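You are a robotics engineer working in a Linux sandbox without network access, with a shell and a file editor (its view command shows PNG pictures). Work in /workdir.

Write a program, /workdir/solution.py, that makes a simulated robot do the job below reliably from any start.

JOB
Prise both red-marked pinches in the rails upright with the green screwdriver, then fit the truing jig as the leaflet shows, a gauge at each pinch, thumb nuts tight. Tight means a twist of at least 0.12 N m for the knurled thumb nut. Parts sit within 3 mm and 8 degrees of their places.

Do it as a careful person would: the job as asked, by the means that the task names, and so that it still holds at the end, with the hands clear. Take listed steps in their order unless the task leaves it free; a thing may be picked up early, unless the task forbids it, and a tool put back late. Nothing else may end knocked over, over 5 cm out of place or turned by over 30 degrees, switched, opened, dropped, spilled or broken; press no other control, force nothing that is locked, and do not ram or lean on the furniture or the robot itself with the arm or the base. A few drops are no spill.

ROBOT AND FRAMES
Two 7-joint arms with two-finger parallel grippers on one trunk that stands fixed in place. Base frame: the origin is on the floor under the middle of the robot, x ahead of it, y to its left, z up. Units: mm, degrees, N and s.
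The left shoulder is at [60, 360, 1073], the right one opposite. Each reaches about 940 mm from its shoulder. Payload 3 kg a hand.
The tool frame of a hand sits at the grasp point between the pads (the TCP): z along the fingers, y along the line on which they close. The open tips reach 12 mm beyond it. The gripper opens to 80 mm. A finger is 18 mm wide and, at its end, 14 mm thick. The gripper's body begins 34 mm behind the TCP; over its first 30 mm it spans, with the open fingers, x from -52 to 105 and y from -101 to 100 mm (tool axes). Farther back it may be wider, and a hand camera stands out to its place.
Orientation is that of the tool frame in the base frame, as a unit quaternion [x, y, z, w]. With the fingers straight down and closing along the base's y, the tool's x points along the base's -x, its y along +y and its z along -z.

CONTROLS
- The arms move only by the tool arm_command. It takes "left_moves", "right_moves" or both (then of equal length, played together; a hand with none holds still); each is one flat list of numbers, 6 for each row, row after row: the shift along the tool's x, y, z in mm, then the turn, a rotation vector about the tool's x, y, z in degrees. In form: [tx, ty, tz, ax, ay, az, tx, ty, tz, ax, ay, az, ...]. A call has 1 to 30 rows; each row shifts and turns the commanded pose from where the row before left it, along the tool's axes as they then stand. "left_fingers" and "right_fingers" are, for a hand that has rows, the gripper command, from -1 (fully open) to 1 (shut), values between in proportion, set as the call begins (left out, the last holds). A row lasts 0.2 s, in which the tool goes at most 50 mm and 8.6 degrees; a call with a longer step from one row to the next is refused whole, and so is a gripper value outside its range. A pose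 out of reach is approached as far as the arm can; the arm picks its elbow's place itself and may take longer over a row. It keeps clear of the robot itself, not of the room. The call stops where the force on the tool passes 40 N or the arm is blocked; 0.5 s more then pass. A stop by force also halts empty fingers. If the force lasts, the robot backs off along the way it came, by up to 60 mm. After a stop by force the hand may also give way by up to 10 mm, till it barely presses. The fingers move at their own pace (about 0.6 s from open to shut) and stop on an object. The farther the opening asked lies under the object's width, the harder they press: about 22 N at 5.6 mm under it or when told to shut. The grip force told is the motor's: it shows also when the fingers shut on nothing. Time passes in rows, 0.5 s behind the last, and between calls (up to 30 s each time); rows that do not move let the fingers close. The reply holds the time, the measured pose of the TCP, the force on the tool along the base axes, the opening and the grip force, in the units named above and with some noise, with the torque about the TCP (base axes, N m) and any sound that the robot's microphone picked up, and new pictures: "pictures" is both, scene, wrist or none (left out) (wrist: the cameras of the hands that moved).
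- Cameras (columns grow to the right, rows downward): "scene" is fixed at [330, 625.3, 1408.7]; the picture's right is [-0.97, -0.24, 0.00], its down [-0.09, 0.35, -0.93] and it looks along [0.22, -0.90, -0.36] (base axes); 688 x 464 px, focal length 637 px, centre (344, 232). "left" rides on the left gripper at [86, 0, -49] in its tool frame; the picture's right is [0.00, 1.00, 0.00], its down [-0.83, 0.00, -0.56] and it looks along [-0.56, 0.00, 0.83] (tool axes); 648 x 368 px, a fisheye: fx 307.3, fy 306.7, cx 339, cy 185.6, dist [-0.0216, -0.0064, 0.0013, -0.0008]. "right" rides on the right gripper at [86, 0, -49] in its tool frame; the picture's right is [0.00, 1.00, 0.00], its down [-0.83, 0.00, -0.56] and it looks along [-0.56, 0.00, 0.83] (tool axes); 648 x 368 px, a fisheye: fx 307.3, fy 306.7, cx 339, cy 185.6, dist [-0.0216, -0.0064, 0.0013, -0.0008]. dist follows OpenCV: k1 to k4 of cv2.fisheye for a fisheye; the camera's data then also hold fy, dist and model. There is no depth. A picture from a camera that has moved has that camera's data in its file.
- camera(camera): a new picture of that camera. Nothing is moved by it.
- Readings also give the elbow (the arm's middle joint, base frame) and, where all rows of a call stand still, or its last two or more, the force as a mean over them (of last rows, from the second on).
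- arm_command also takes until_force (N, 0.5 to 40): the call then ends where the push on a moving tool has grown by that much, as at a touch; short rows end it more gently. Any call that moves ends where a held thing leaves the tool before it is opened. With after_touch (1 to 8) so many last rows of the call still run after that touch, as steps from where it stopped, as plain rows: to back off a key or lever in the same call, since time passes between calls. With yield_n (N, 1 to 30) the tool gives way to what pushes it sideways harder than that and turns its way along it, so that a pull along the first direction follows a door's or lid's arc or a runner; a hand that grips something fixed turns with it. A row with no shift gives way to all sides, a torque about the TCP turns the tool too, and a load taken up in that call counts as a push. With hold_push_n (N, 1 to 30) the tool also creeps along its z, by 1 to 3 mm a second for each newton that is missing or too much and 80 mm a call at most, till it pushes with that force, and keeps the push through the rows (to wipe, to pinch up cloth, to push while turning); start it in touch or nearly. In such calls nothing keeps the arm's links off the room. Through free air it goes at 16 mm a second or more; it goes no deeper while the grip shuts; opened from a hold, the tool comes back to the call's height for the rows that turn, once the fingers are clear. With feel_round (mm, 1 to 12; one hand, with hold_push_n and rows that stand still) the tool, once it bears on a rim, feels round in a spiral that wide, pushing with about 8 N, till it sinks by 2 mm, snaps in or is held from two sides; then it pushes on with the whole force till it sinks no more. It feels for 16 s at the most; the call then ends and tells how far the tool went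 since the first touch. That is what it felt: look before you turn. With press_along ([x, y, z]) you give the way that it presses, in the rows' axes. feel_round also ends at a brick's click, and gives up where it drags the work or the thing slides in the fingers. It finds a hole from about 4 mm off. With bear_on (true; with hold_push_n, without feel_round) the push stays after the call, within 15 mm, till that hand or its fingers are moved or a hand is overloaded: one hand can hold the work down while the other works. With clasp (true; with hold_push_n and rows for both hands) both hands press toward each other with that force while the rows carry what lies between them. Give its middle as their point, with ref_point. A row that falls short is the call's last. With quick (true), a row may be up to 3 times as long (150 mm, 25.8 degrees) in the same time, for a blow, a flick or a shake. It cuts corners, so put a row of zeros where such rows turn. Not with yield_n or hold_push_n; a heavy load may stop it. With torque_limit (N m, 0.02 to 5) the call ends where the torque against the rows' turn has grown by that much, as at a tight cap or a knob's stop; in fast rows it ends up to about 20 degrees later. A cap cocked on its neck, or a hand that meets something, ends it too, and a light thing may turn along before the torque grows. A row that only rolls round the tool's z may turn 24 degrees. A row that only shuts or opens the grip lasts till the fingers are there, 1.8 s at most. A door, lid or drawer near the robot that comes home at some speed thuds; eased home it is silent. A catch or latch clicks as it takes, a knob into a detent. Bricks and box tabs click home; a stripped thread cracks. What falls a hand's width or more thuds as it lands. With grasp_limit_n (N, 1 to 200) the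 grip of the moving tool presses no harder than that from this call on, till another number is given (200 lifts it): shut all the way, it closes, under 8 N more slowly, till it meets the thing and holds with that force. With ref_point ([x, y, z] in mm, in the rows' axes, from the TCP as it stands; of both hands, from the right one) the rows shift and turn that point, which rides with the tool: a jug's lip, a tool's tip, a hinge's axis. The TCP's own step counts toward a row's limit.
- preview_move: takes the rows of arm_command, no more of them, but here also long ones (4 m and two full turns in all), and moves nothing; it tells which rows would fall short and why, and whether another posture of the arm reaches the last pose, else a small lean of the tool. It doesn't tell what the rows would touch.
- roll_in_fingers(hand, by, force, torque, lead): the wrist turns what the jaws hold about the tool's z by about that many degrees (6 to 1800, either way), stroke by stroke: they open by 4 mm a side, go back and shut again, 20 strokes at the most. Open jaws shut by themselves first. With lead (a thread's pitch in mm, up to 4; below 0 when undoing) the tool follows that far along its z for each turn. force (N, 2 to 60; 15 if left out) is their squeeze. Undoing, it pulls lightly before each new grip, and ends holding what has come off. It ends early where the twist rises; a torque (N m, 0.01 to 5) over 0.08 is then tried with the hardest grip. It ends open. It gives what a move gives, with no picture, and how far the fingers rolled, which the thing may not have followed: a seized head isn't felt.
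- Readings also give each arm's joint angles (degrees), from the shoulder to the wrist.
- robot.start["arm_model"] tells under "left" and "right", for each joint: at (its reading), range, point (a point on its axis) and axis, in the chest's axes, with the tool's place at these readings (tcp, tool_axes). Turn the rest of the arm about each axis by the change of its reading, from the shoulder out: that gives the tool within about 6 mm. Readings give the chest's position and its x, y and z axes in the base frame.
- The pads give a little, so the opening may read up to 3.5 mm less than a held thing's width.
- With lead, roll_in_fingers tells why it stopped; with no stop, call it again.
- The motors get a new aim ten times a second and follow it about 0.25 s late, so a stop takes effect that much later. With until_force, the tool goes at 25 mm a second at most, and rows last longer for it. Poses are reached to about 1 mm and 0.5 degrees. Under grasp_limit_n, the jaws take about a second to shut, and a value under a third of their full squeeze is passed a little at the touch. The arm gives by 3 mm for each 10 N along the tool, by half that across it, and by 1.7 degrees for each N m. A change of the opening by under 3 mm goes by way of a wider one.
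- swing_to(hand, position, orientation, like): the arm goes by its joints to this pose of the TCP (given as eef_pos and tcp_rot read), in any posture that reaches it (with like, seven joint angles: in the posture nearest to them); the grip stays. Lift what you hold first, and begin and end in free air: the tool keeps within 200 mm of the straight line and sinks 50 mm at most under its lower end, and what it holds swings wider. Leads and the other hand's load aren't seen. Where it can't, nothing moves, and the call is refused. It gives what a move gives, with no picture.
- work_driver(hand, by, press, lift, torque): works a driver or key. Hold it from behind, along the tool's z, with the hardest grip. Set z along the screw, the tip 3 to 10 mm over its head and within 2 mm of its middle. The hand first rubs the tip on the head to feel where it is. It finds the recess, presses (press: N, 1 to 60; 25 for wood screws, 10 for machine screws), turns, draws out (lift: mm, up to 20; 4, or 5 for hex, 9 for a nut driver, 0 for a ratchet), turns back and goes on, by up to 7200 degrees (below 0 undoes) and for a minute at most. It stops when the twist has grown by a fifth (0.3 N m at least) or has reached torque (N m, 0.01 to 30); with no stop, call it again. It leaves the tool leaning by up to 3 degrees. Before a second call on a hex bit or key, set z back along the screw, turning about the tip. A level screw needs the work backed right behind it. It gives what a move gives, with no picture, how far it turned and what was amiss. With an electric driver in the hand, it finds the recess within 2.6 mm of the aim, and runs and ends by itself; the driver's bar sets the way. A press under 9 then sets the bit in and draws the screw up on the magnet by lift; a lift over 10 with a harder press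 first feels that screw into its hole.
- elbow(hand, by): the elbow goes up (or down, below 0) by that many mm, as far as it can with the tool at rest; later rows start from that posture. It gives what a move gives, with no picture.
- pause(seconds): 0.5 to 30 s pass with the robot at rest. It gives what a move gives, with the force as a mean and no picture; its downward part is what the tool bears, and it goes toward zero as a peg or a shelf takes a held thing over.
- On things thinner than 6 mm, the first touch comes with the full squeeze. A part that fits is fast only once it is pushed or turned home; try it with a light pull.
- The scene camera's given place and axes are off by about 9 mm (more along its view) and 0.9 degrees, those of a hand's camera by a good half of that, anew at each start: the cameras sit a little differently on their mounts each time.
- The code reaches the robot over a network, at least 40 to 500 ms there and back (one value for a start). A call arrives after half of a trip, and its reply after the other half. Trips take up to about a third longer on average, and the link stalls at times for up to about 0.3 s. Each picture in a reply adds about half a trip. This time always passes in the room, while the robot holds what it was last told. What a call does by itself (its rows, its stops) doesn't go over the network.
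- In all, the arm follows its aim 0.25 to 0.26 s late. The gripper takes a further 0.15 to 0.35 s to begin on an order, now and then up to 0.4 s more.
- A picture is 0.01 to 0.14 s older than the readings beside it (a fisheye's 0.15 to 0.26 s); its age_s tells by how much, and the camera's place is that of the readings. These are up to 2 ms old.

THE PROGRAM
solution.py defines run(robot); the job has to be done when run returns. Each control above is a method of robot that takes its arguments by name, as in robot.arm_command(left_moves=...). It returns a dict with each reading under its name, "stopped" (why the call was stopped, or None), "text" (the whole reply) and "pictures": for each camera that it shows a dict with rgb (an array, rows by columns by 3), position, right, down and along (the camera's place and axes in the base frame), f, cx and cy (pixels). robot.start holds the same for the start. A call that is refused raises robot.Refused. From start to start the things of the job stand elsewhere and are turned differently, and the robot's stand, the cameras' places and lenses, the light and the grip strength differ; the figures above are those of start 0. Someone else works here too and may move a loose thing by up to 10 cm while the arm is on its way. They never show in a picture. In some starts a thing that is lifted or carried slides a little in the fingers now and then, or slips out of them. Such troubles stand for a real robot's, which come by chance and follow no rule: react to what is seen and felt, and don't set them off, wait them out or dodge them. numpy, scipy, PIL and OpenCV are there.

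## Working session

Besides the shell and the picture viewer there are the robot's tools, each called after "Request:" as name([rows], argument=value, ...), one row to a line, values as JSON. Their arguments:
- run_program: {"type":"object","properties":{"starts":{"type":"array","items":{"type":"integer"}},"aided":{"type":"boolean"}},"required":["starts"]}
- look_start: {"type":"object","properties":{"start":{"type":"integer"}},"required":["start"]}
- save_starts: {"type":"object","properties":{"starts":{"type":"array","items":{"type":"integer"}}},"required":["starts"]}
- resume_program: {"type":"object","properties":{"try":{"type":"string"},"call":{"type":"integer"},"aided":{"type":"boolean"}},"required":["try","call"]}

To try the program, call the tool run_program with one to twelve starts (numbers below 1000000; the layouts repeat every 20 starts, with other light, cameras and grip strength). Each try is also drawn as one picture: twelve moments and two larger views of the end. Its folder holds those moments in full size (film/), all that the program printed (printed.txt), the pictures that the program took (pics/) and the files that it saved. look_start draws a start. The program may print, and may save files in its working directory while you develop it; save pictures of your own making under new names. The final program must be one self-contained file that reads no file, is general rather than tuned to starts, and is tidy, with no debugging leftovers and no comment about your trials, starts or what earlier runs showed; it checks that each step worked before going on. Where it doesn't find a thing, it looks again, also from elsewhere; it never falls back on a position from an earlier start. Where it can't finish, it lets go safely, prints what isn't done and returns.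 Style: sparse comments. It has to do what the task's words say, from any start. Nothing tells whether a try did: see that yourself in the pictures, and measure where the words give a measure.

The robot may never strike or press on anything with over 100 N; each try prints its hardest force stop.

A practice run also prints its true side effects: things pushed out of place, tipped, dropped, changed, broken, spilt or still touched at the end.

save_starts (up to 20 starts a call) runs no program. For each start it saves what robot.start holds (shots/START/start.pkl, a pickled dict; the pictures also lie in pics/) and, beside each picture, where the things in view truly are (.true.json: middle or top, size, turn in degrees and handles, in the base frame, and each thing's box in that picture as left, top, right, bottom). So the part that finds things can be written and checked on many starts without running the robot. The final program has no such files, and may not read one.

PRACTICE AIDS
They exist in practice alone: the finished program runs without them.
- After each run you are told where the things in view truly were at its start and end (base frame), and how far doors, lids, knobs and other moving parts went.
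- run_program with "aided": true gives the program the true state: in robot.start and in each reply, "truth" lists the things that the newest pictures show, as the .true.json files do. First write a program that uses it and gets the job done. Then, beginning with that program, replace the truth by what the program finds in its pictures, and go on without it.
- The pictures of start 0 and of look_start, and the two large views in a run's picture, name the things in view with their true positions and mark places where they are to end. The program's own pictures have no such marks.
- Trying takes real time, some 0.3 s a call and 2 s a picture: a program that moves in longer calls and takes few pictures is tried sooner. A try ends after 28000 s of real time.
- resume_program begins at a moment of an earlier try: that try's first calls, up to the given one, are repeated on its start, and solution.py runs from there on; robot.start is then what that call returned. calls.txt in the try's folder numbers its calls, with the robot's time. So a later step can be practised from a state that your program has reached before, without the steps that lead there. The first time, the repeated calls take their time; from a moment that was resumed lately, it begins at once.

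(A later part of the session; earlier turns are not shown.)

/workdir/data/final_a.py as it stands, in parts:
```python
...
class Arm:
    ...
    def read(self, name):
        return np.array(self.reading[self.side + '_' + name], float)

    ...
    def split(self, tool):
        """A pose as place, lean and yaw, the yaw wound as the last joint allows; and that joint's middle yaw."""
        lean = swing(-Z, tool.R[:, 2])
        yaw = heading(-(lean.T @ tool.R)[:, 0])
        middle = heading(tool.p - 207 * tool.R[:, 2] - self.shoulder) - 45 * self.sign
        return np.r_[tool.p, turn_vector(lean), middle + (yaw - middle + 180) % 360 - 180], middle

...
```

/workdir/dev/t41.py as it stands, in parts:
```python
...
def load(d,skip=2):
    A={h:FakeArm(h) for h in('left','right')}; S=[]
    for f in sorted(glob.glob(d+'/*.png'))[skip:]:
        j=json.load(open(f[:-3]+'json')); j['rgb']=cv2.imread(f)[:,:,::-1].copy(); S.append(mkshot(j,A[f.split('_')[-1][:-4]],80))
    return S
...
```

View /workdir/v/slips033.png

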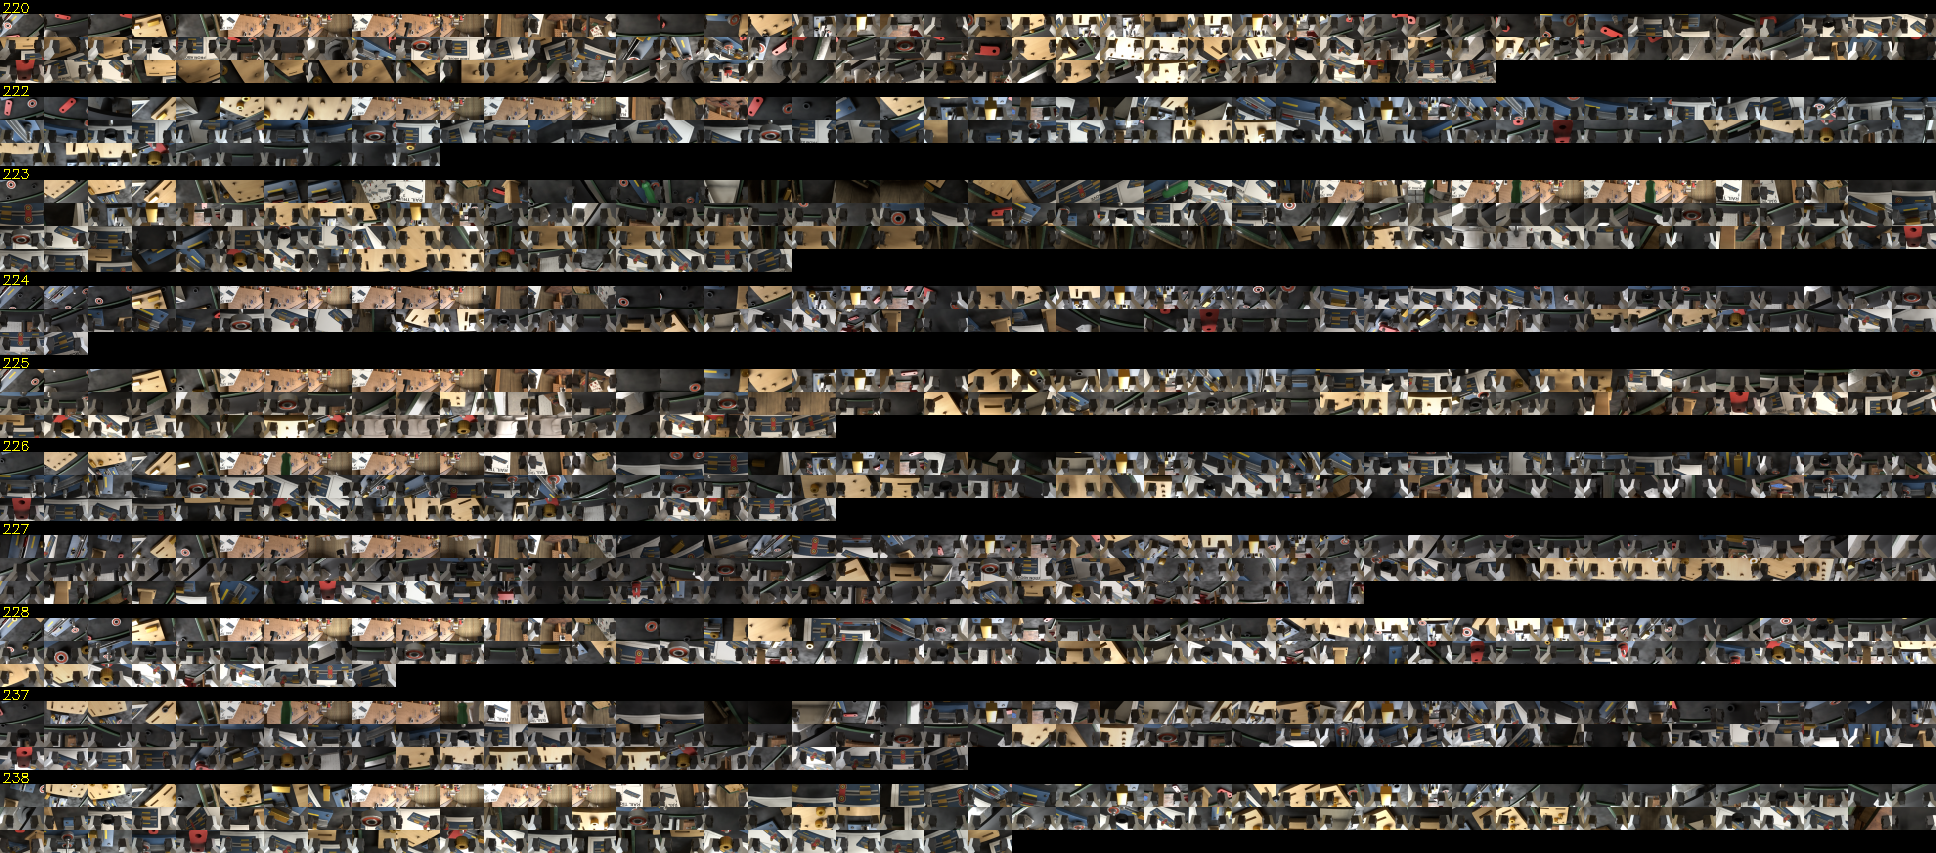

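```bash
cd /workdir; cat > dev/slips2.py <<'EOF'
import sys, glob, json, cv2, numpy as np
def pics(d):
    return sorted((f for f in glob.glob(d+'/pics/*.png') if 'scene' not in f), key=lambda p:int(p.split('/')[-1].split('_')[0]))
def crop(f,m=0):
    c=json.load(open(f[:-4]+'.json')); im=cv2.imread(f); x=int(round(c['cx']))
    return im[250-m:350+m, x-60-m:x+60+m]
def grad(im):
    g=np.log(cv2.GaussianBlur(im.mean(2).astype(np.float32),(0,0),1)+15)
    return np.dstack([np.tanh(6*np.abs(cv2.Sobel(g,-1,1,0))/4),np.tanh(6*np.abs(cv2.Sobel(g,-1,0,1))/4)])
ref=[f for f in pics('runs/029_start126') if 'right' in f and 149<=int(f.split('/')[-1][:3])<=198]
T=np.median([grad(crop(f)) for f in ref],0).astype(np.float32)
out=[]
for d in sorted(glob.glob('runs/%s_start*'%sys.argv[1])):
    P=pics(d); s=np.array([cv2.matchTemplate(grad(crop(f,12)),T,cv2.TM_CCOEFF_NORMED).max() for f in P])
    hit=s>0.5; starts=[i for i in range(len(P)) if hit[i] and not hit[max(0,i-2):i].any()]
    print(d[-3:],'max %.2f'%s.max(),'runs',[(P[i].split('/')[-1][:-4],round(float(s[i]),2)) for i in starts], 'best other %.2f'%s[~hit].max())
    out+=[cv2.putText(cv2.imread(P[i]),d[-3:]+' '+P[i].split('/')[-1],(5,20),0,0.7,(0,255,255),2) for i in starts]
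if out:
    out=out[:12]; out+=[0*out[0]]*(-len(out)%3)
    cv2.imwrite('v/shut%s.png'%sys.argv[1],np.vstack([np.hstack(out[i:i+3]) for i in range(0,len(out),3)]))
EOF
python3 dev/slips2.py 031; echo; python3 dev/slips2.py 033
```

```text
201 max 0.34 runs [] best other 0.34
209 max 0.26 runs [] best other 0.26
210 max 0.28 runs [] best other 0.28
211 max 0.35 runs [] best other 0.35
212 max 0.36 runs [] best other 0.36
213 max 0.37 runs [] best other 0.37
214 max 0.28 runs [] best other 0.28
215 max 0.24 runs [] best other 0.24
216 max 0.41 runs [] best other 0.41
219 max 0.29 runs [] best other 0.29

220 max 0.32 runs [] best other 0.32
222 max 0.27 runs [] best other 0.27
223 max 0.48 runs [] best other 0.48
224 max 0.28 runs [] best other 0.28
225 max 0.46 runs [] best other 0.46
226 max 0.28 runs [] best other 0.28
227 max 0.58 runs [('395_right', 0.58)] best other 0.47
228 max 0.28 runs [] best other 0.28
237 max 0.30 runs [] best other 0.30
238 max 0.26 runs [] best other 0.26
```

```bash
cd /workdir; awk '$2>=425 && $2<=470 && $4=="camera"' runs/031_start215/calls.txt | head -5; ls runs/031_start215/pics | grep png | sed -n 55,66p | tr '\n' ' '; python3 - <<'EOF'
import glob,cv2,numpy as np
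def pics(d): return sorted((f for f in glob.glob(d+'/pics/*.png') if 'scene' not in f), key=lambda p:int(p.split('/')[-1].split('_')[0]))
A=pics('runs/031_start215'); 
F=['runs/029_start126/pics/153_right.png','runs/029_start126/pics/166_right.png','runs/033_start227/pics/395_right.png']+A[52:58]
out=[cv2.putText(cv2.imread(f),f[5:17]+' '+f.split('/')[-1],(5,20),0,0.7,(0,255,255),2) for f in F]
cv2.imwrite('v/shut_ref.png',np.vstack([np.hstack(out[i:i+3]) for i in range(0,9,3)]))
EOF
```

```text
230 436.1 s camera
233 439.5 s camera
236 442.9 s camera
239 450.7 s camera
242 453.5 s camera
1099_right.png 1102_right.png 1105_right.png 1109_right.png 1126_right.png 1129_right.png 112_right.png 1132_right.png 1137_right.png 1145_right.png 1157_right.png 115_right.png 
```

View /workdir/v/shut_ref.png

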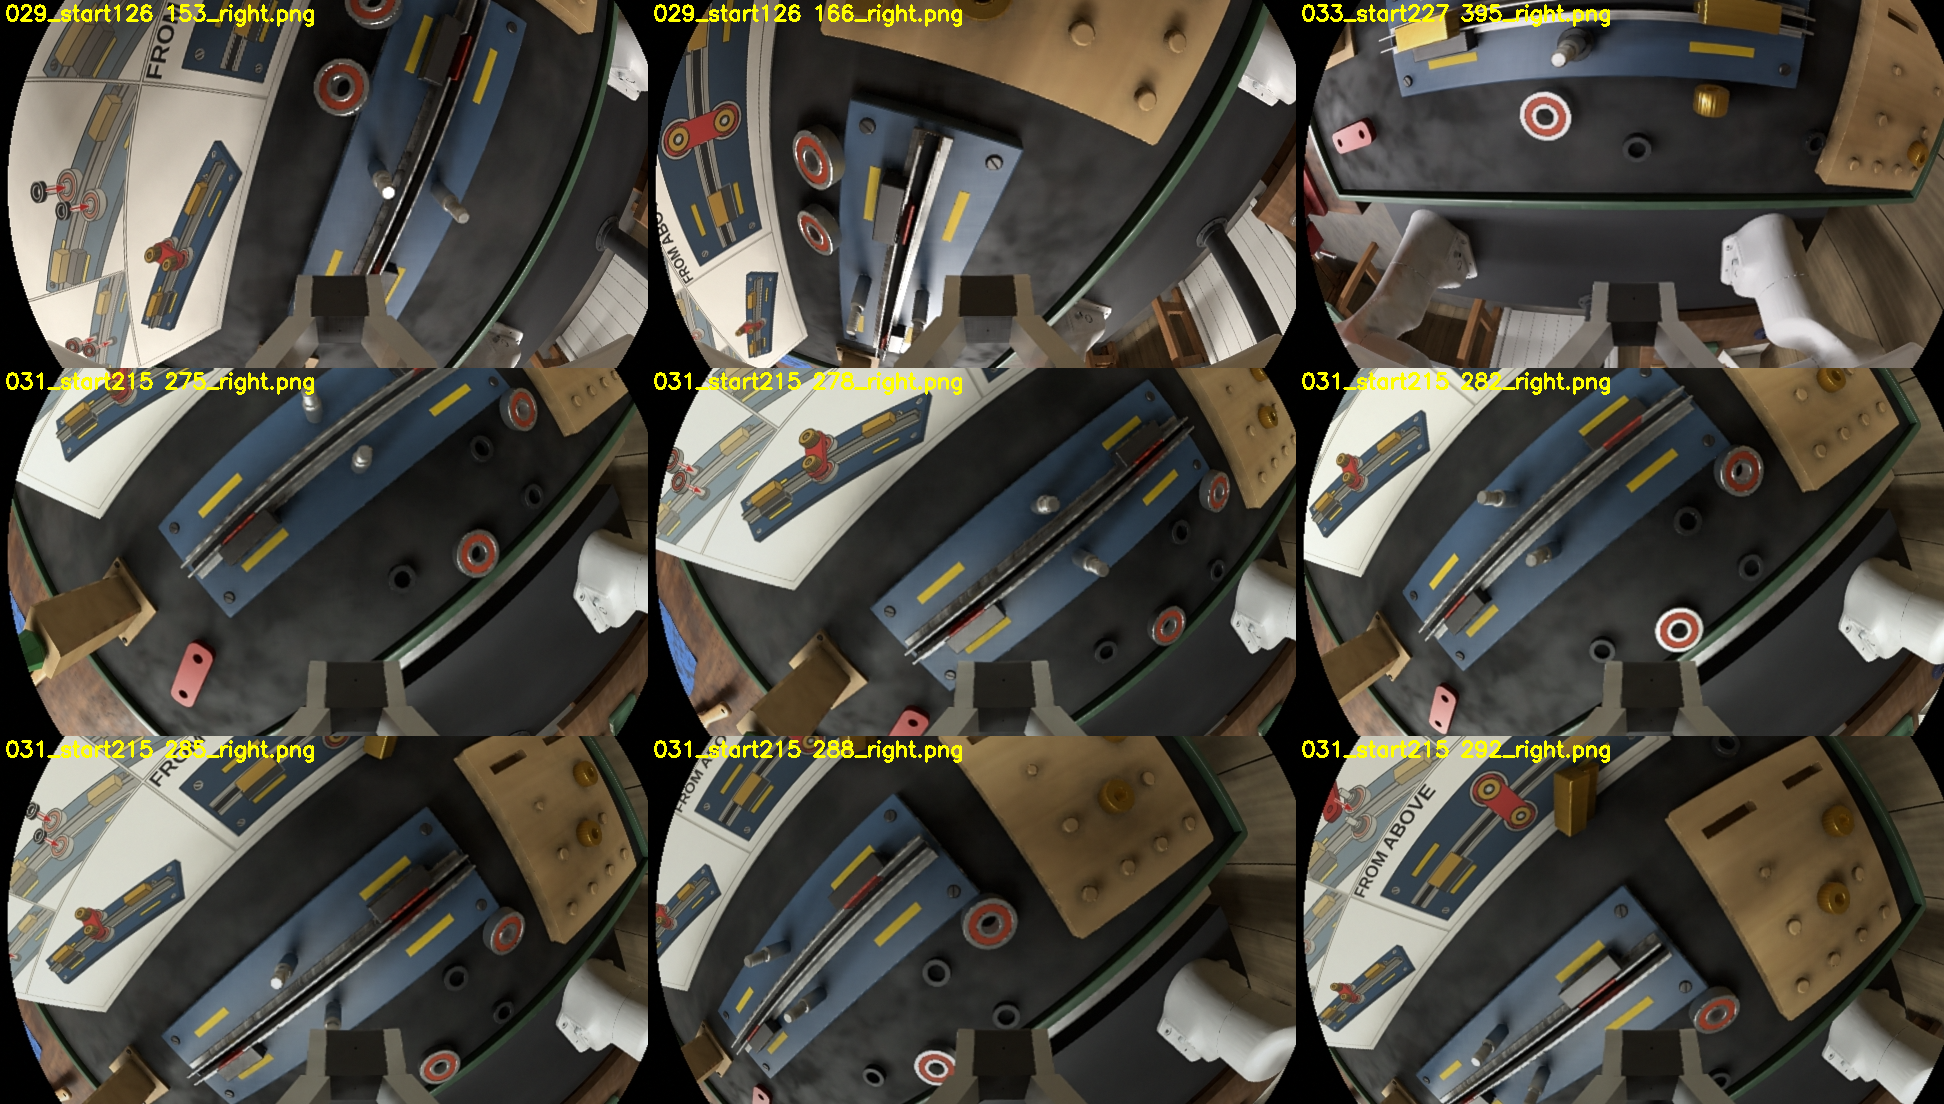

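```bash
cd /workdir && md5sum solution.py data/final_a.py && wc -l solution.py && cat dev/slips2.py && ls
```

```text
bb6b8f15fc1211eb1a994bb5b61526bb  solution.py
bb6b8f15fc1211eb1a994bb5b61526bb  data/final_a.py
2228 solution.py
import sys, glob, json, cv2, numpy as np
def pics(d):
    return sorted((f for f in glob.glob(d+'/pics/*.png') if 'scene' not in f), key=lambda p:int(p.split('/')[-1].split('_')[0]))
def crop(f,m=0):
    c=json.load(open(f[:-4]+'.json')); im=cv2.imread(f); x=int(round(c['cx']))
    return im[250-m:350+m, x-60-m:x+60+m]
def grad(im):
    g=np.log(cv2.GaussianBlur(im.mean(2).astype(np.float32),(0,0),1)+15)
    return np.dstack([np.tanh(6*np.abs(cv2.Sobel(g,-1,1,0))/4),np.tanh(6*np.abs(cv2.Sobel(g,-1,0,1))/4)])
ref=[f for f in pics('runs/029_start126') if 'right' in f and 149<=int(f.split('/')[-1][:3])<=198]
T=np.median([grad(crop(f)) for f in ref],0).astype(np.float32)
out=[]
for d in sorted(glob.glob('runs/%s_start*'%sys.argv[1])):
    P=pics(d); s=np.array([cv2.matchTemplate(grad(crop(f,12)),T,cv2.TM_CCOEFF_NORMED).max() for f in P])
    hit=s>0.5; starts=[i for i in range(len(P)) if hit[i] and not hit[max(0,i-2):i].any()]
    print(d[-3:],'max %.2f'%s.max(),'runs',[(P[i].split('/')[-1][:-4],round(float(s[i]),2)) for i in starts], 'best other %.2f'%s[~hit].max())
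    out+=[cv2.putText(cv2.imread(P[i]),d[-3:]+' '+P[i].split('/')[-1],(5,20),0,0.7,(0,255,255),2) for i in starts]
if out:
    out=out[:12]; out+=[0*out[0]]*(-len(out)%3)
    cv2.imwrite('v/shut%s.png'%sys.argv[1],np.vstack([np.hstack(out[i:i+3]) for i in range(0,len(out),3)]))
__pycache__
build.sh
data
dev
final.sh
pics
runs
shots
solution.py
src
start0
truth_tab.py
v
```

```bash
cd /workdir && cat > dev/slips3.py <<'EOF'
import sys, glob, json, cv2, numpy as np
def pics(d):
    return sorted((f for f in glob.glob(d+'/pics/*.png') if 'scene' not in f), key=lambda p:int(p.split('/')[-1].split('_')[0]))
def crop(f,m=0):
    c=json.load(open(f[:-4]+'.json')); im=cv2.imread(f); x=int(round(c['cx']))
    return im[255-m:335+m, x-60-m:x+60+m]
def grad(im):
    g=np.log(cv2.GaussianBlur(im.mean(2).astype(np.float32),(0,0),1)+15)
    return np.dstack([np.tanh(6*np.abs(cv2.Sobel(g,-1,1,0))/4),np.tanh(6*np.abs(cv2.Sobel(g,-1,0,1))/4)])
ref=[f for f in pics('runs/029_start126') if 'right' in f and 149<=int(f.split('/')[-1][:3])<=198]
T=np.median([grad(crop(f)) for f in ref],0).astype(np.float32)
out=[]
for d in sorted(glob.glob('runs/%s_start*'%sys.argv[1])):
    P=pics(d); s=np.array([cv2.matchTemplate(grad(crop(f,30)),T,cv2.TM_CCOEFF_NORMED).max() for f in P])
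    hit=s>float(sys.argv[2]); starts=[i for i in range(len(P)) if hit[i] and not hit[max(0,i-2):i].any()]
    print(d[-3:],'max %.2f'%s.max(),'runs',[(P[i].split('/')[-1][:-4],round(float(s[i]),2)) for i in starts], 'best other %.2f'%s[~hit].max())
    out+=[cv2.putText(cv2.imread(P[i]),d[-3:]+' '+P[i].split('/')[-1],(5,20),0,0.7,(0,255,255),2) for i in starts]
if out:
    out=out[:12]; out+=[0*out[0]]*(-len(out)%3)
    cv2.imwrite('v/shutb%s.png'%sys.argv[1],np.vstack([np.hstack(out[i:i+3]) for i in range(0,len(out),3)]))
EOF
python3 dev/slips3.py 031 0.55; echo; python3 dev/slips3.py 033 0.55; grep -n -i "slip\|lost\|left the" runs/031_start215/printed.txt | head -20
```

```text
201 max 0.33 runs [] best other 0.33
209 max 0.41 runs [] best other 0.41
210 max 0.37 runs [] best other 0.37
211 max 0.44 runs [] best other 0.44
212 max 0.39 runs [] best other 0.39
213 max 0.40 runs [] best other 0.40
214 max 0.32 runs [] best other 0.32
215 max 0.49 runs [] best other 0.49
216 max 0.42 runs [] best other 0.42
219 max 0.37 runs [] best other 0.37

220 max 0.34 runs [] best other 0.34
222 max 0.35 runs [] best other 0.35
223 max 0.49 runs [] best other 0.49
224 max 0.39 runs [] best other 0.39
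225 max 0.72 runs [('377_right', 0.72)] best other 0.55
226 max 0.37 runs [] best other 0.37
227 max 0.61 runs [('395_right', 0.61)] best other 0.53
228 max 0.47 runs [] best other 0.47
237 max 0.36 runs [] best other 0.36
238 max 0.37 runs [] best other 0.37
```

```bash
cd /workdir && ls runs | tail -25; ls runs/033_start227; head -20 runs/033_start227/calls.txt; cat runs/033_start227/printed.txt
```

```text
029_start138
029_start147
030_start126
031_start201
031_start209
031_start210
031_start211
031_start212
031_start213
031_start214
031_start215
031_start216
031_start219
032_start122
032_start126
033_start220
033_start222
033_start223
033_start224
033_start225
033_start226
033_start227
033_start228
033_start237
033_start238
calls.txt
film
film.png
pics
printed.txt
solution.py
1 1.8 s arm_command
2 1.9 s camera
3 3.9 s arm_command
4 5.9 s arm_command
5 6.0 s camera
6 11.6 s preview_move
7 14.0 s arm_command
8 14.1 s camera
9 14.4 s preview_move
10 17.0 s arm_command
11 17.1 s camera
12 17.6 s preview_move
13 21.6 s arm_command
14 21.7 s camera
15 22.0 s preview_move
16 25.8 s arm_command
17 25.9 s camera
18 26.1 s preview_move
19 29.1 s arm_command
20 29.3 s camera
Done: both pinches are upright and the jig is fitted.
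```

```bash
cd /workdir && python3 - <<'EOF'
import sys, glob, json, cv2, numpy as np
sys.argv=['x','none','0.5']
exec(open('dev/slips3.py').read())
tiles=[]
for d in ['runs/033_start223','runs/033_start225','runs/033_start228','runs/031_start215']:
    P=pics(d); s=np.array([cv2.matchTemplate(grad(crop(f,30)),T,cv2.TM_CCOEFF_NORMED).max() for f in P])
    o=np.argsort(-s)
    print(d,[(P[i].split('/')[-1][:-4],round(float(s[i]),2)) for i in o[:14]])
    for i in o[:3]:
        tiles.append(cv2.putText(cv2.imread(P[i]),d[-3:]+' '+P[i].split('/')[-1],(5,20),0,0.7,(0,255,255),2))
cv2.imwrite('v/shut_c.png',np.vstack([np.hstack(tiles[i:i+3]) for i in range(0,len(tiles),3)]))
EOF
```

```text
runs/033_start223 [('577_right', 0.49), ('591_right', 0.47), ('580_right', 0.42), ('583_right', 0.41), ('588_right', 0.39), ('400_right', 0.39), ('416_right', 0.36), ('202_right', 0.34), ('472_right', 0.32), ('614_right', 0.32), ('439_right', 0.31), ('846_right', 0.3), ('939_left', 0.3), ('386_right', 0.29)]
runs/033_start225 [('377_right', 0.72), ('386_right', 0.6), ('383_right', 0.55), ('380_right', 0.55), ('370_right', 0.54), ('374_right', 0.54), ('297_right', 0.43), ('260_right', 0.38), ('641_right', 0.33), ('792_right', 0.33), ('399_right', 0.28), ('707_right', 0.28), ('839_left', 0.28), ('1008_right', 0.28)]
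runs/033_start228 [('381_right', 0.47), ('306_right', 0.44), ('290_right', 0.36), ('711_right', 0.35), ('303_right', 0.35), ('531_right', 0.35), ('362_right', 0.34), ('312_right', 0.33), ('598_left', 0.33), ('540_right', 0.32), ('397_right', 0.32), ('582_left', 0.31), ('278_right', 0.31), ('228_left', 0.31)]
runs/031_start215 [('302_right', 0.49), ('1344_right', 0.49), ('362_right', 0.48), ('1357_right', 0.47), ('1335_right', 0.47), ('1102_right', 0.47), ('1360_right', 0.46), ('285_right', 0.46), ('359_right', 0.45), ('1090_right', 0.45), ('974_right', 0.45), ('1351_right', 0.45), ('365_right', 0.44), ('278_right', 0.44)]
```

View /workdir/v/shut_c.png

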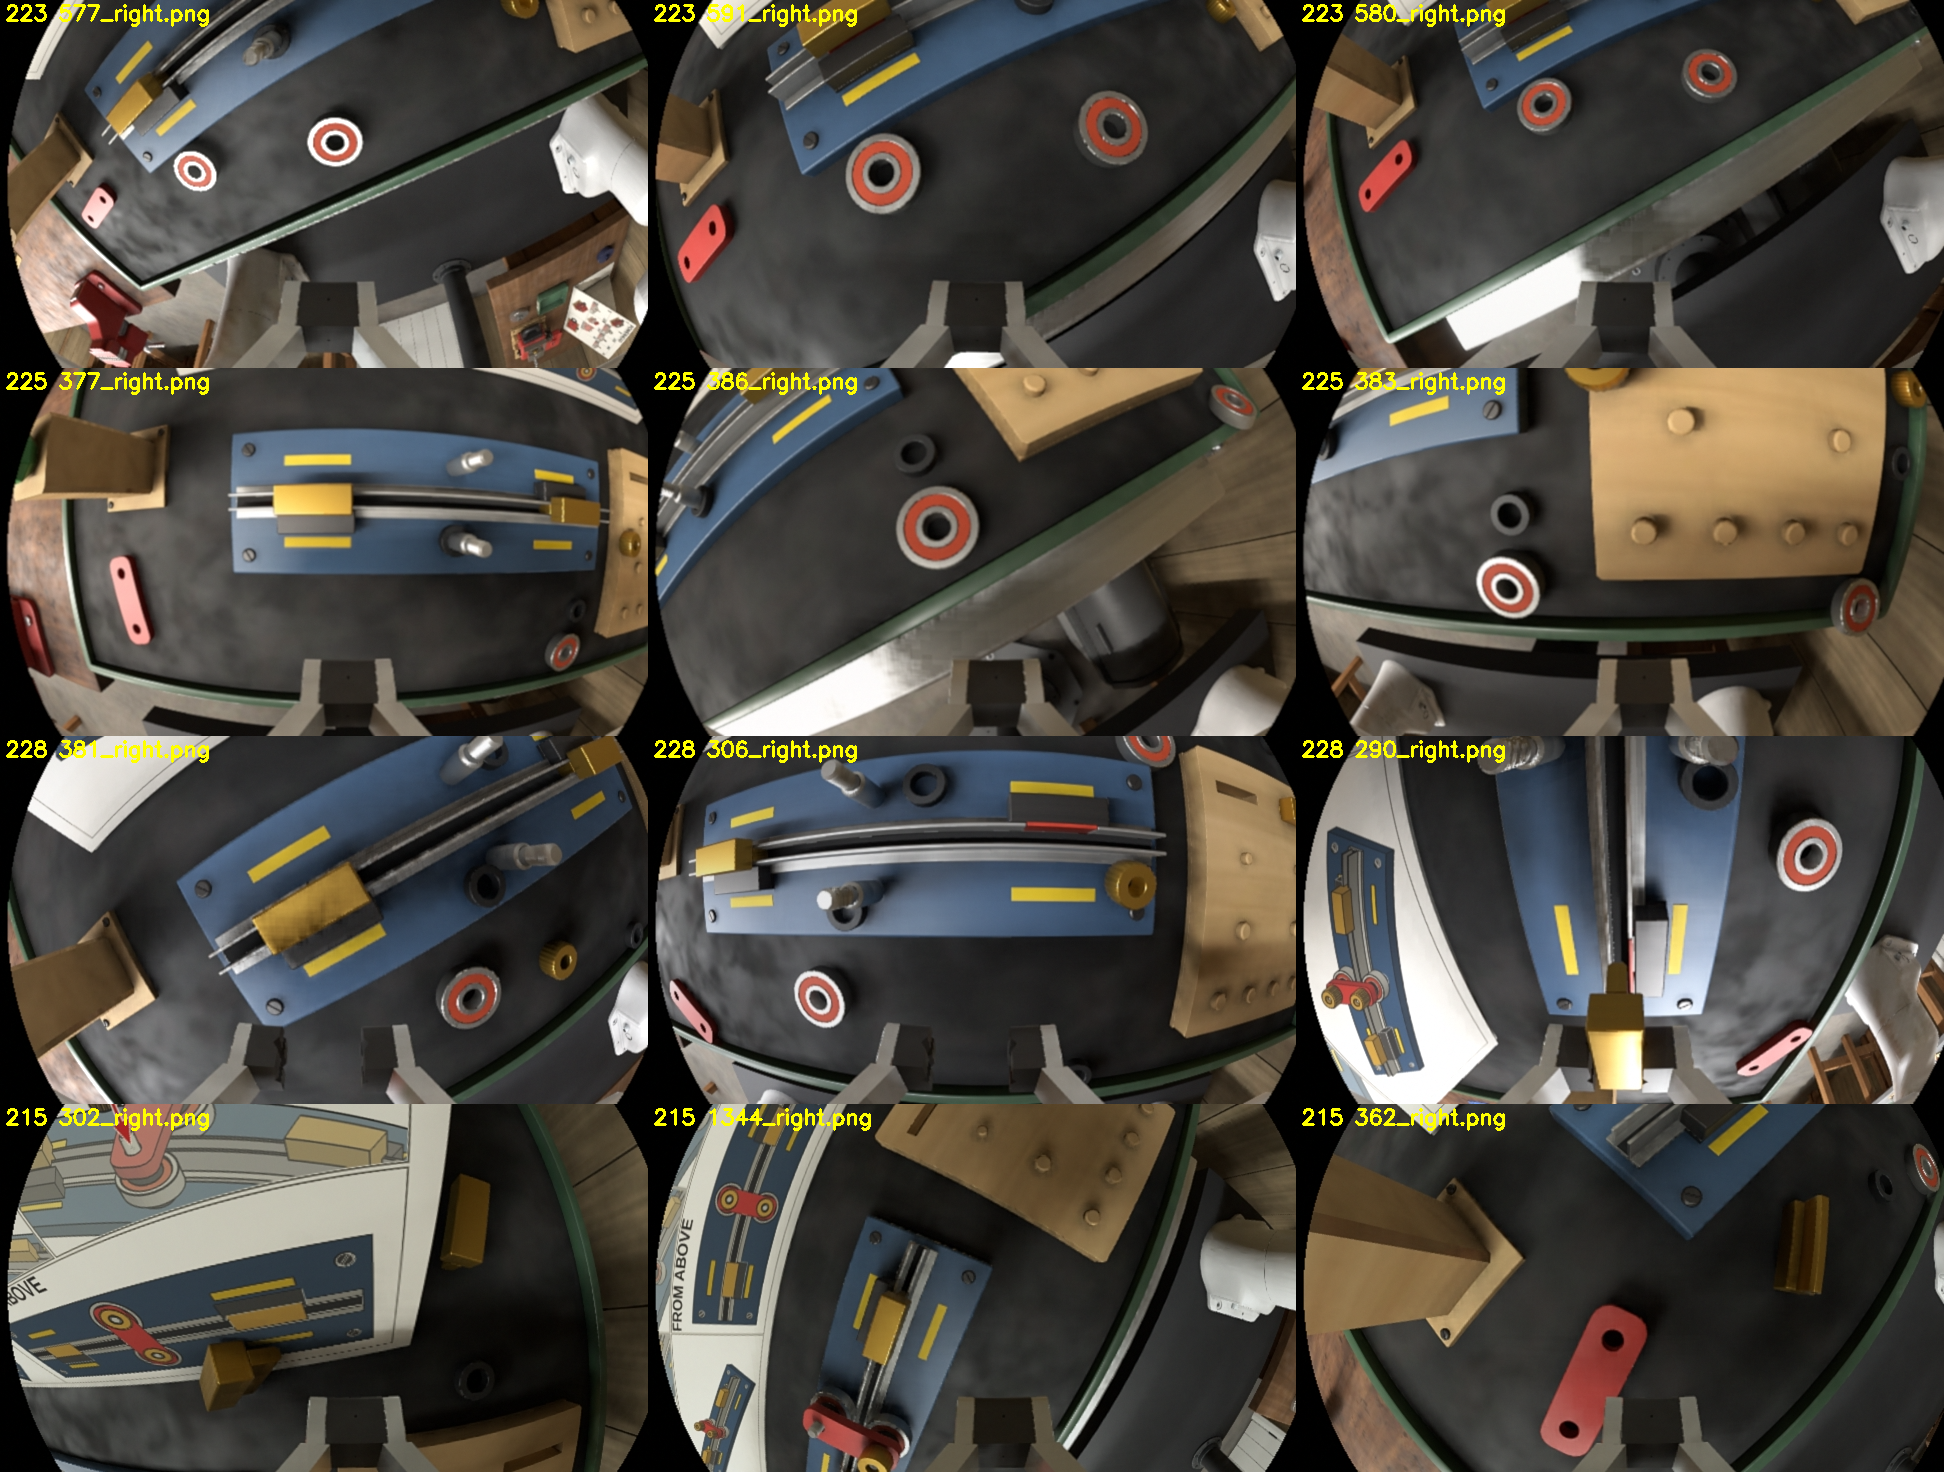

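```bash
cd /workdir && python3 - <<'EOF'
import sys, glob, json, cv2, numpy as np
sys.argv=['x','none','0.5']
exec(open('dev/slips3.py').read())
rows=[]
for d in sorted(glob.glob('runs/033_start*')):
    P=pics(d); s=np.array([cv2.matchTemplate(grad(crop(f,30)),T,cv2.TM_CCOEFF_NORMED).max() for f in P])
    o=sorted(np.argsort(-s)[:12])
    t=[]
    for i in o:
        im=cv2.imread(P[i])[228:368,255:415].copy()
        cv2.putText(im,d[-3:]+' '+P[i].split('/')[-1][:-4],(2,14),0,0.5,(0,255,255),1)
        t.append(im)
    rows.append(np.hstack(t))
cv2.imwrite('v/shut_d.png',np.vstack(rows))
EOF
ls shots | tr '\n' ' '; echo; ls runs/033_start228/pics | head -20; cat runs/033_start228/pics/$(ls runs/033_start228/pics | grep json | head -1)
```

```text
0 1 10 11 12 13 14 15 16 17 18 19 2 3 4 5 6 7 8 9 
000_left.json
000_left.png
000_right.json
000_right.png
000_scene.json
000_scene.png
002_right.json
002_right.png
006_left.json
006_left.png
010_left.json
010_left.png
014_left.json
014_left.png
017_left.json
017_left.png
021_left.json
021_left.png
024_left.json
024_left.png
{"position": [506.3, 128.3, 1316.5], "right": [-0.0001, 1.0, 0.0009], "down": [0.8259, -0.0005, 0.5637], "along": [0.5637, 0.0008, -0.8259], "f": 307.3, "cx": 339.0, "cy": 185.6, "fy": 306.7, "dist": [-0.0216, -0.0064, 0.0013, -0.0008], "model": "fisheye", "age_s": 0.215}
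```

View /workdir/v/shut_d.png

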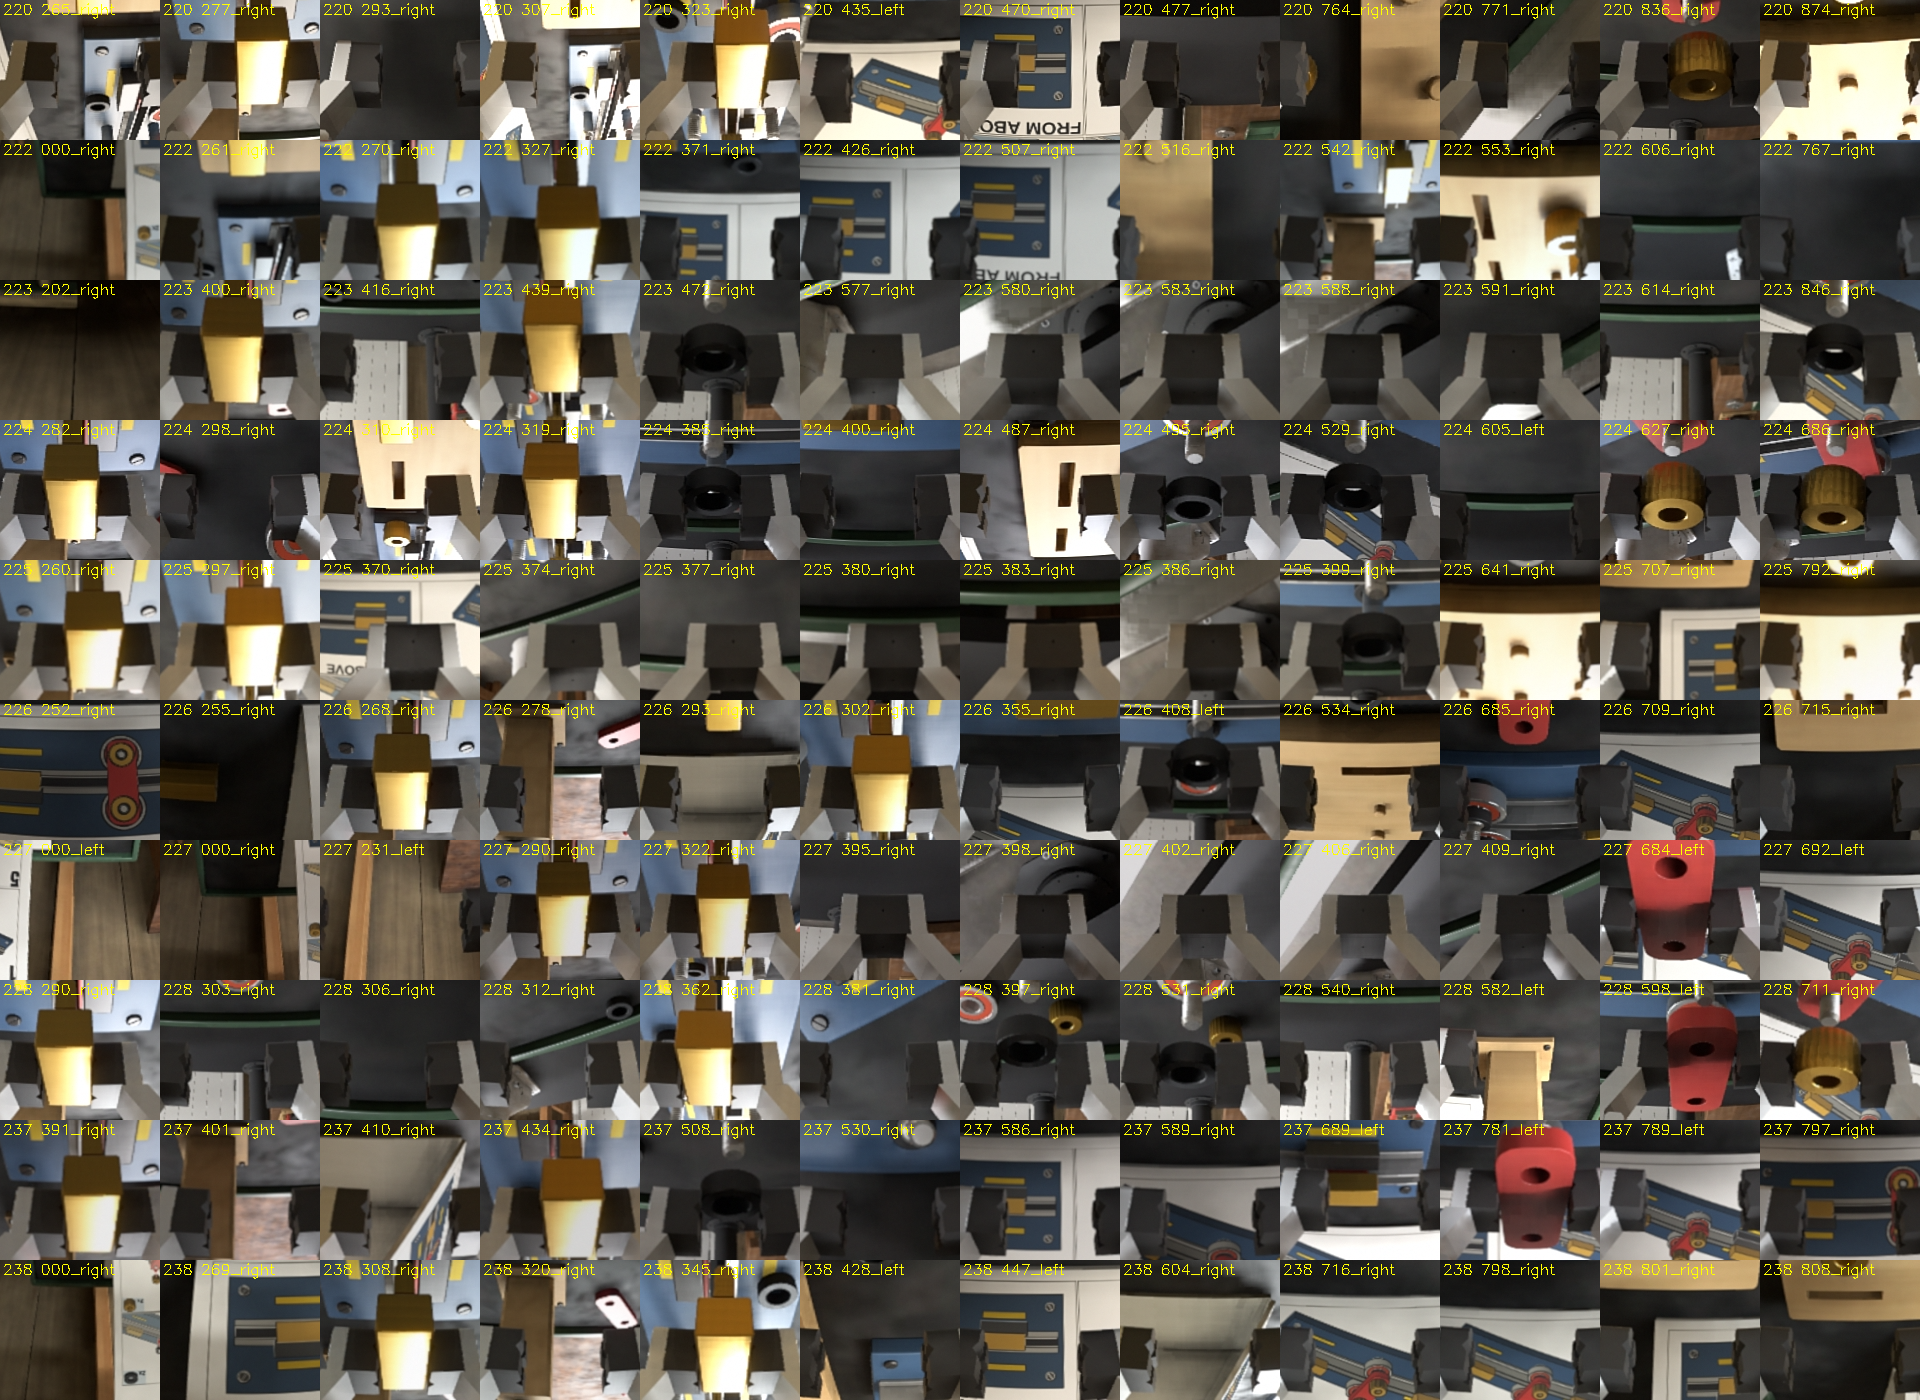

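View /workdir/runs/033_start228/film.png

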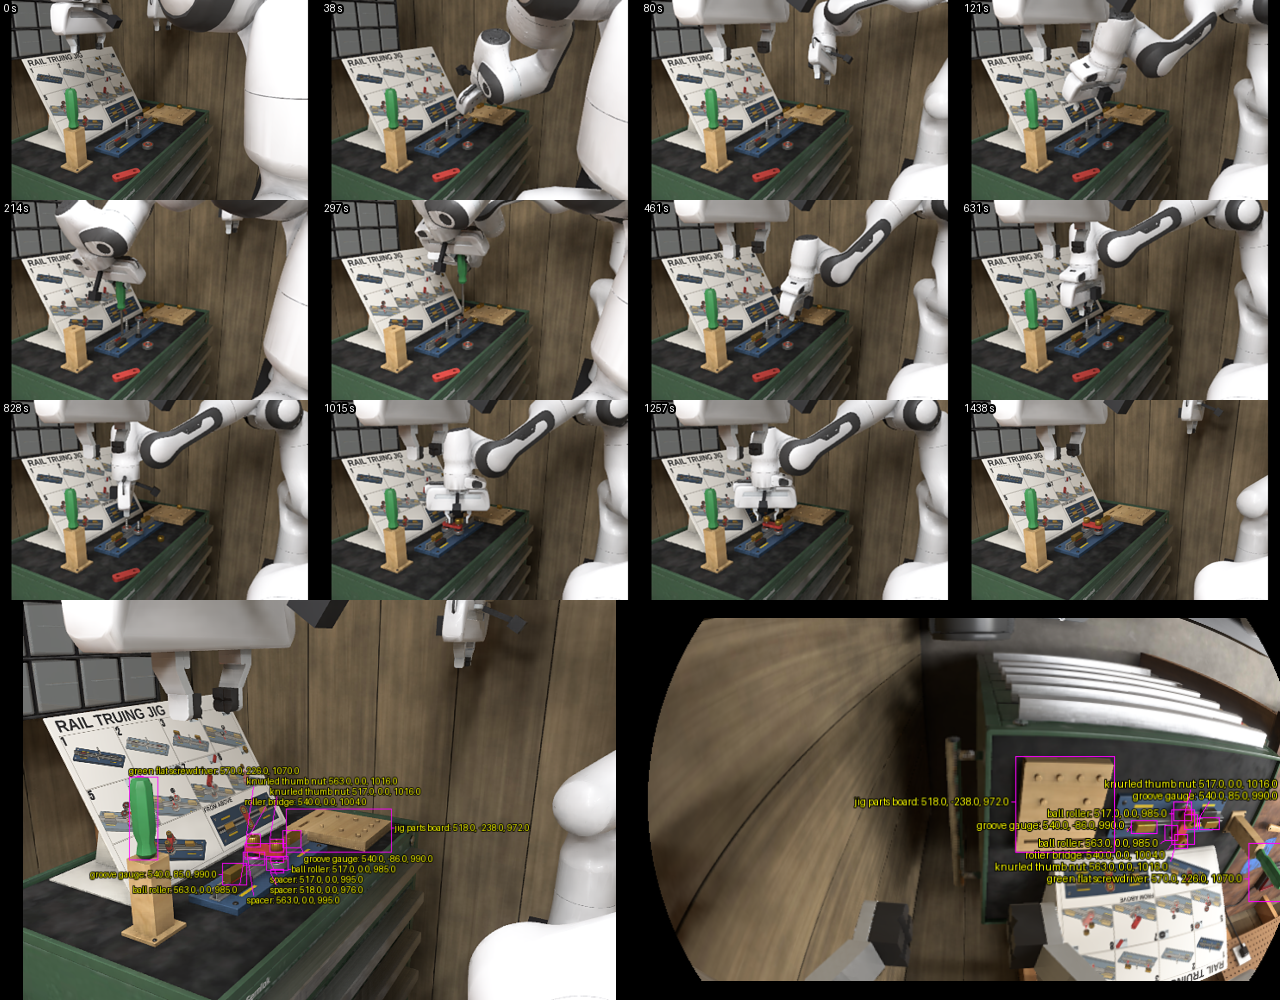

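```bash
cd /workdir && python3 - <<'EOF'
import sys, glob, json, cv2, numpy as np
sys.argv=['x','none','0.5']
exec(open('dev/slips3.py').read())
rows=[]
for d,k in (('223',577),('225',370),('227',395)):
    P=pics('runs/033_start'+d); n=[int(p.split('/')[-1].split('_')[0]) for p in P]
    i=n.index(k)
    t=[cv2.putText(cv2.resize(cv2.imread(P[j]),(486,276)),d+' '+P[j].split('/')[-1],(5,20),0,0.6,(0,255,255),2) for j in range(i-3,i+1)]
    rows.append(np.hstack(t))
    L=open('runs/033_start%s/calls.txt'%d).read().splitlines()
    print(d, ' | '.join(L[n[i-1]-2:k]))
cv2.imwrite('v/shut_e.png',np.vstack(rows))
EOF
python3 - <<'EOF'
import json,glob
for f in sorted(glob.glob('/workdir/shots/8/pics/*.true.json')):
    t=json.load(open(f))
    t=t if isinstance(t,list) else t.get('things',t)
    print(f)
    for o in t:
        print('  ',{k:v for k,v in o.items() if k in('name','middle','top')})
EOF
```

```text
223 566 1064.5 s preview_move | 567 1070.0 s arm_command | 568 1070.8 s preview_move | 569 1074.8 s arm_command | 570 1075.1 s camera | 571 1077.0 s elbow | 572 1077.4 s preview_move | 573 1079.8 s arm_command | 574 1080.1 s camera | 575 1084.3 s arm_command | 576 1084.7 s preview_move | 577 1087.5 s arm_command
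225 358 601.0 s arm_command | 359 602.2 s arm_command | 360 603.6 s arm_command | 361 605.8 s arm_command | 362 609.7 s arm_command | 363 611.6 s arm_command | 364 613.4 s arm_command | 365 614.0 s preview_move | 366 616.4 s arm_command | 367 616.5 s camera | 368 617.4 s preview_move | 369 620.6 s arm_command | 370 620.8 s camera
227 382 633.3 s camera | 383 633.9 s preview_move | 384 636.1 s arm_command | 385 636.2 s camera | 386 638.4 s preview_move | 387 640.0 s arm_command | 388 640.2 s camera | 389 640.9 s preview_move | 390 643.3 s arm_command | 391 643.4 s camera | 392 647.4 s arm_command | 393 647.6 s preview_move | 394 650.3 s arm_command | 395 650.4 s camera
/workdir/shots/8/pics/000_left.true.json
   {'name': 'groove gauge'}
   {'name': 'groove gauge'}
   {'name': 'spacer'}
   {'name': 'spacer'}
   {'name': 'ball roller'}
   {'name': 'ball roller'}
   {'name': 'spacer'}
   {'name': 'spacer'}
   {'name': 'roller bridge'}
   {'name': 'knurled thumb nut'}
   {'name': 'knurled thumb nut'}
   {'name': 'green flat screwdriver'}
   {'name': 'jig parts board'}
   {'name': 'near pinched rail'}
   {'name': 'jig leaflet'}
/workdir/shots/8/pics/000_right.true.json
   {'name': 'groove gauge'}
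   {'name': 'groove gauge'}
   {'name': 'spacer'}
   {'name': 'spacer'}
   {'name': 'ball roller'}
   {'name': 'ball roller'}
   {'name': 'spacer'}
   {'name': 'spacer'}
   {'name': 'roller bridge'}
   {'name': 'knurled thumb nut'}
   {'name': 'knurled thumb nut'}
   {'name': 'green flat screwdriver'}
   {'name': 'jig parts board'}
   {'name': 'near pinched rail'}
   {'name': 'jig leaflet'}
/workdir/shots/8/pics/000_scene.true.json
   {'name': 'groove gauge'}
   {'name': 'groove gauge'}
   {'name': 'spacer'}
   {'name': 'spacer'}
   {'name': 'ball roller'}
   {'name': 'ball roller'}
   {'name': 'spacer'}
   {'name': 'spacer'}
   {'name': 'roller bridge'}
   {'name': 'knurled thumb nut'}
   {'name': 'knurled thumb nut'}
   {'name': 'green flat screwdriver'}
   {'name': 'jig parts board'}
   {'name': 'near pinched rail'}
   {'name': 'jig leaflet'}
```

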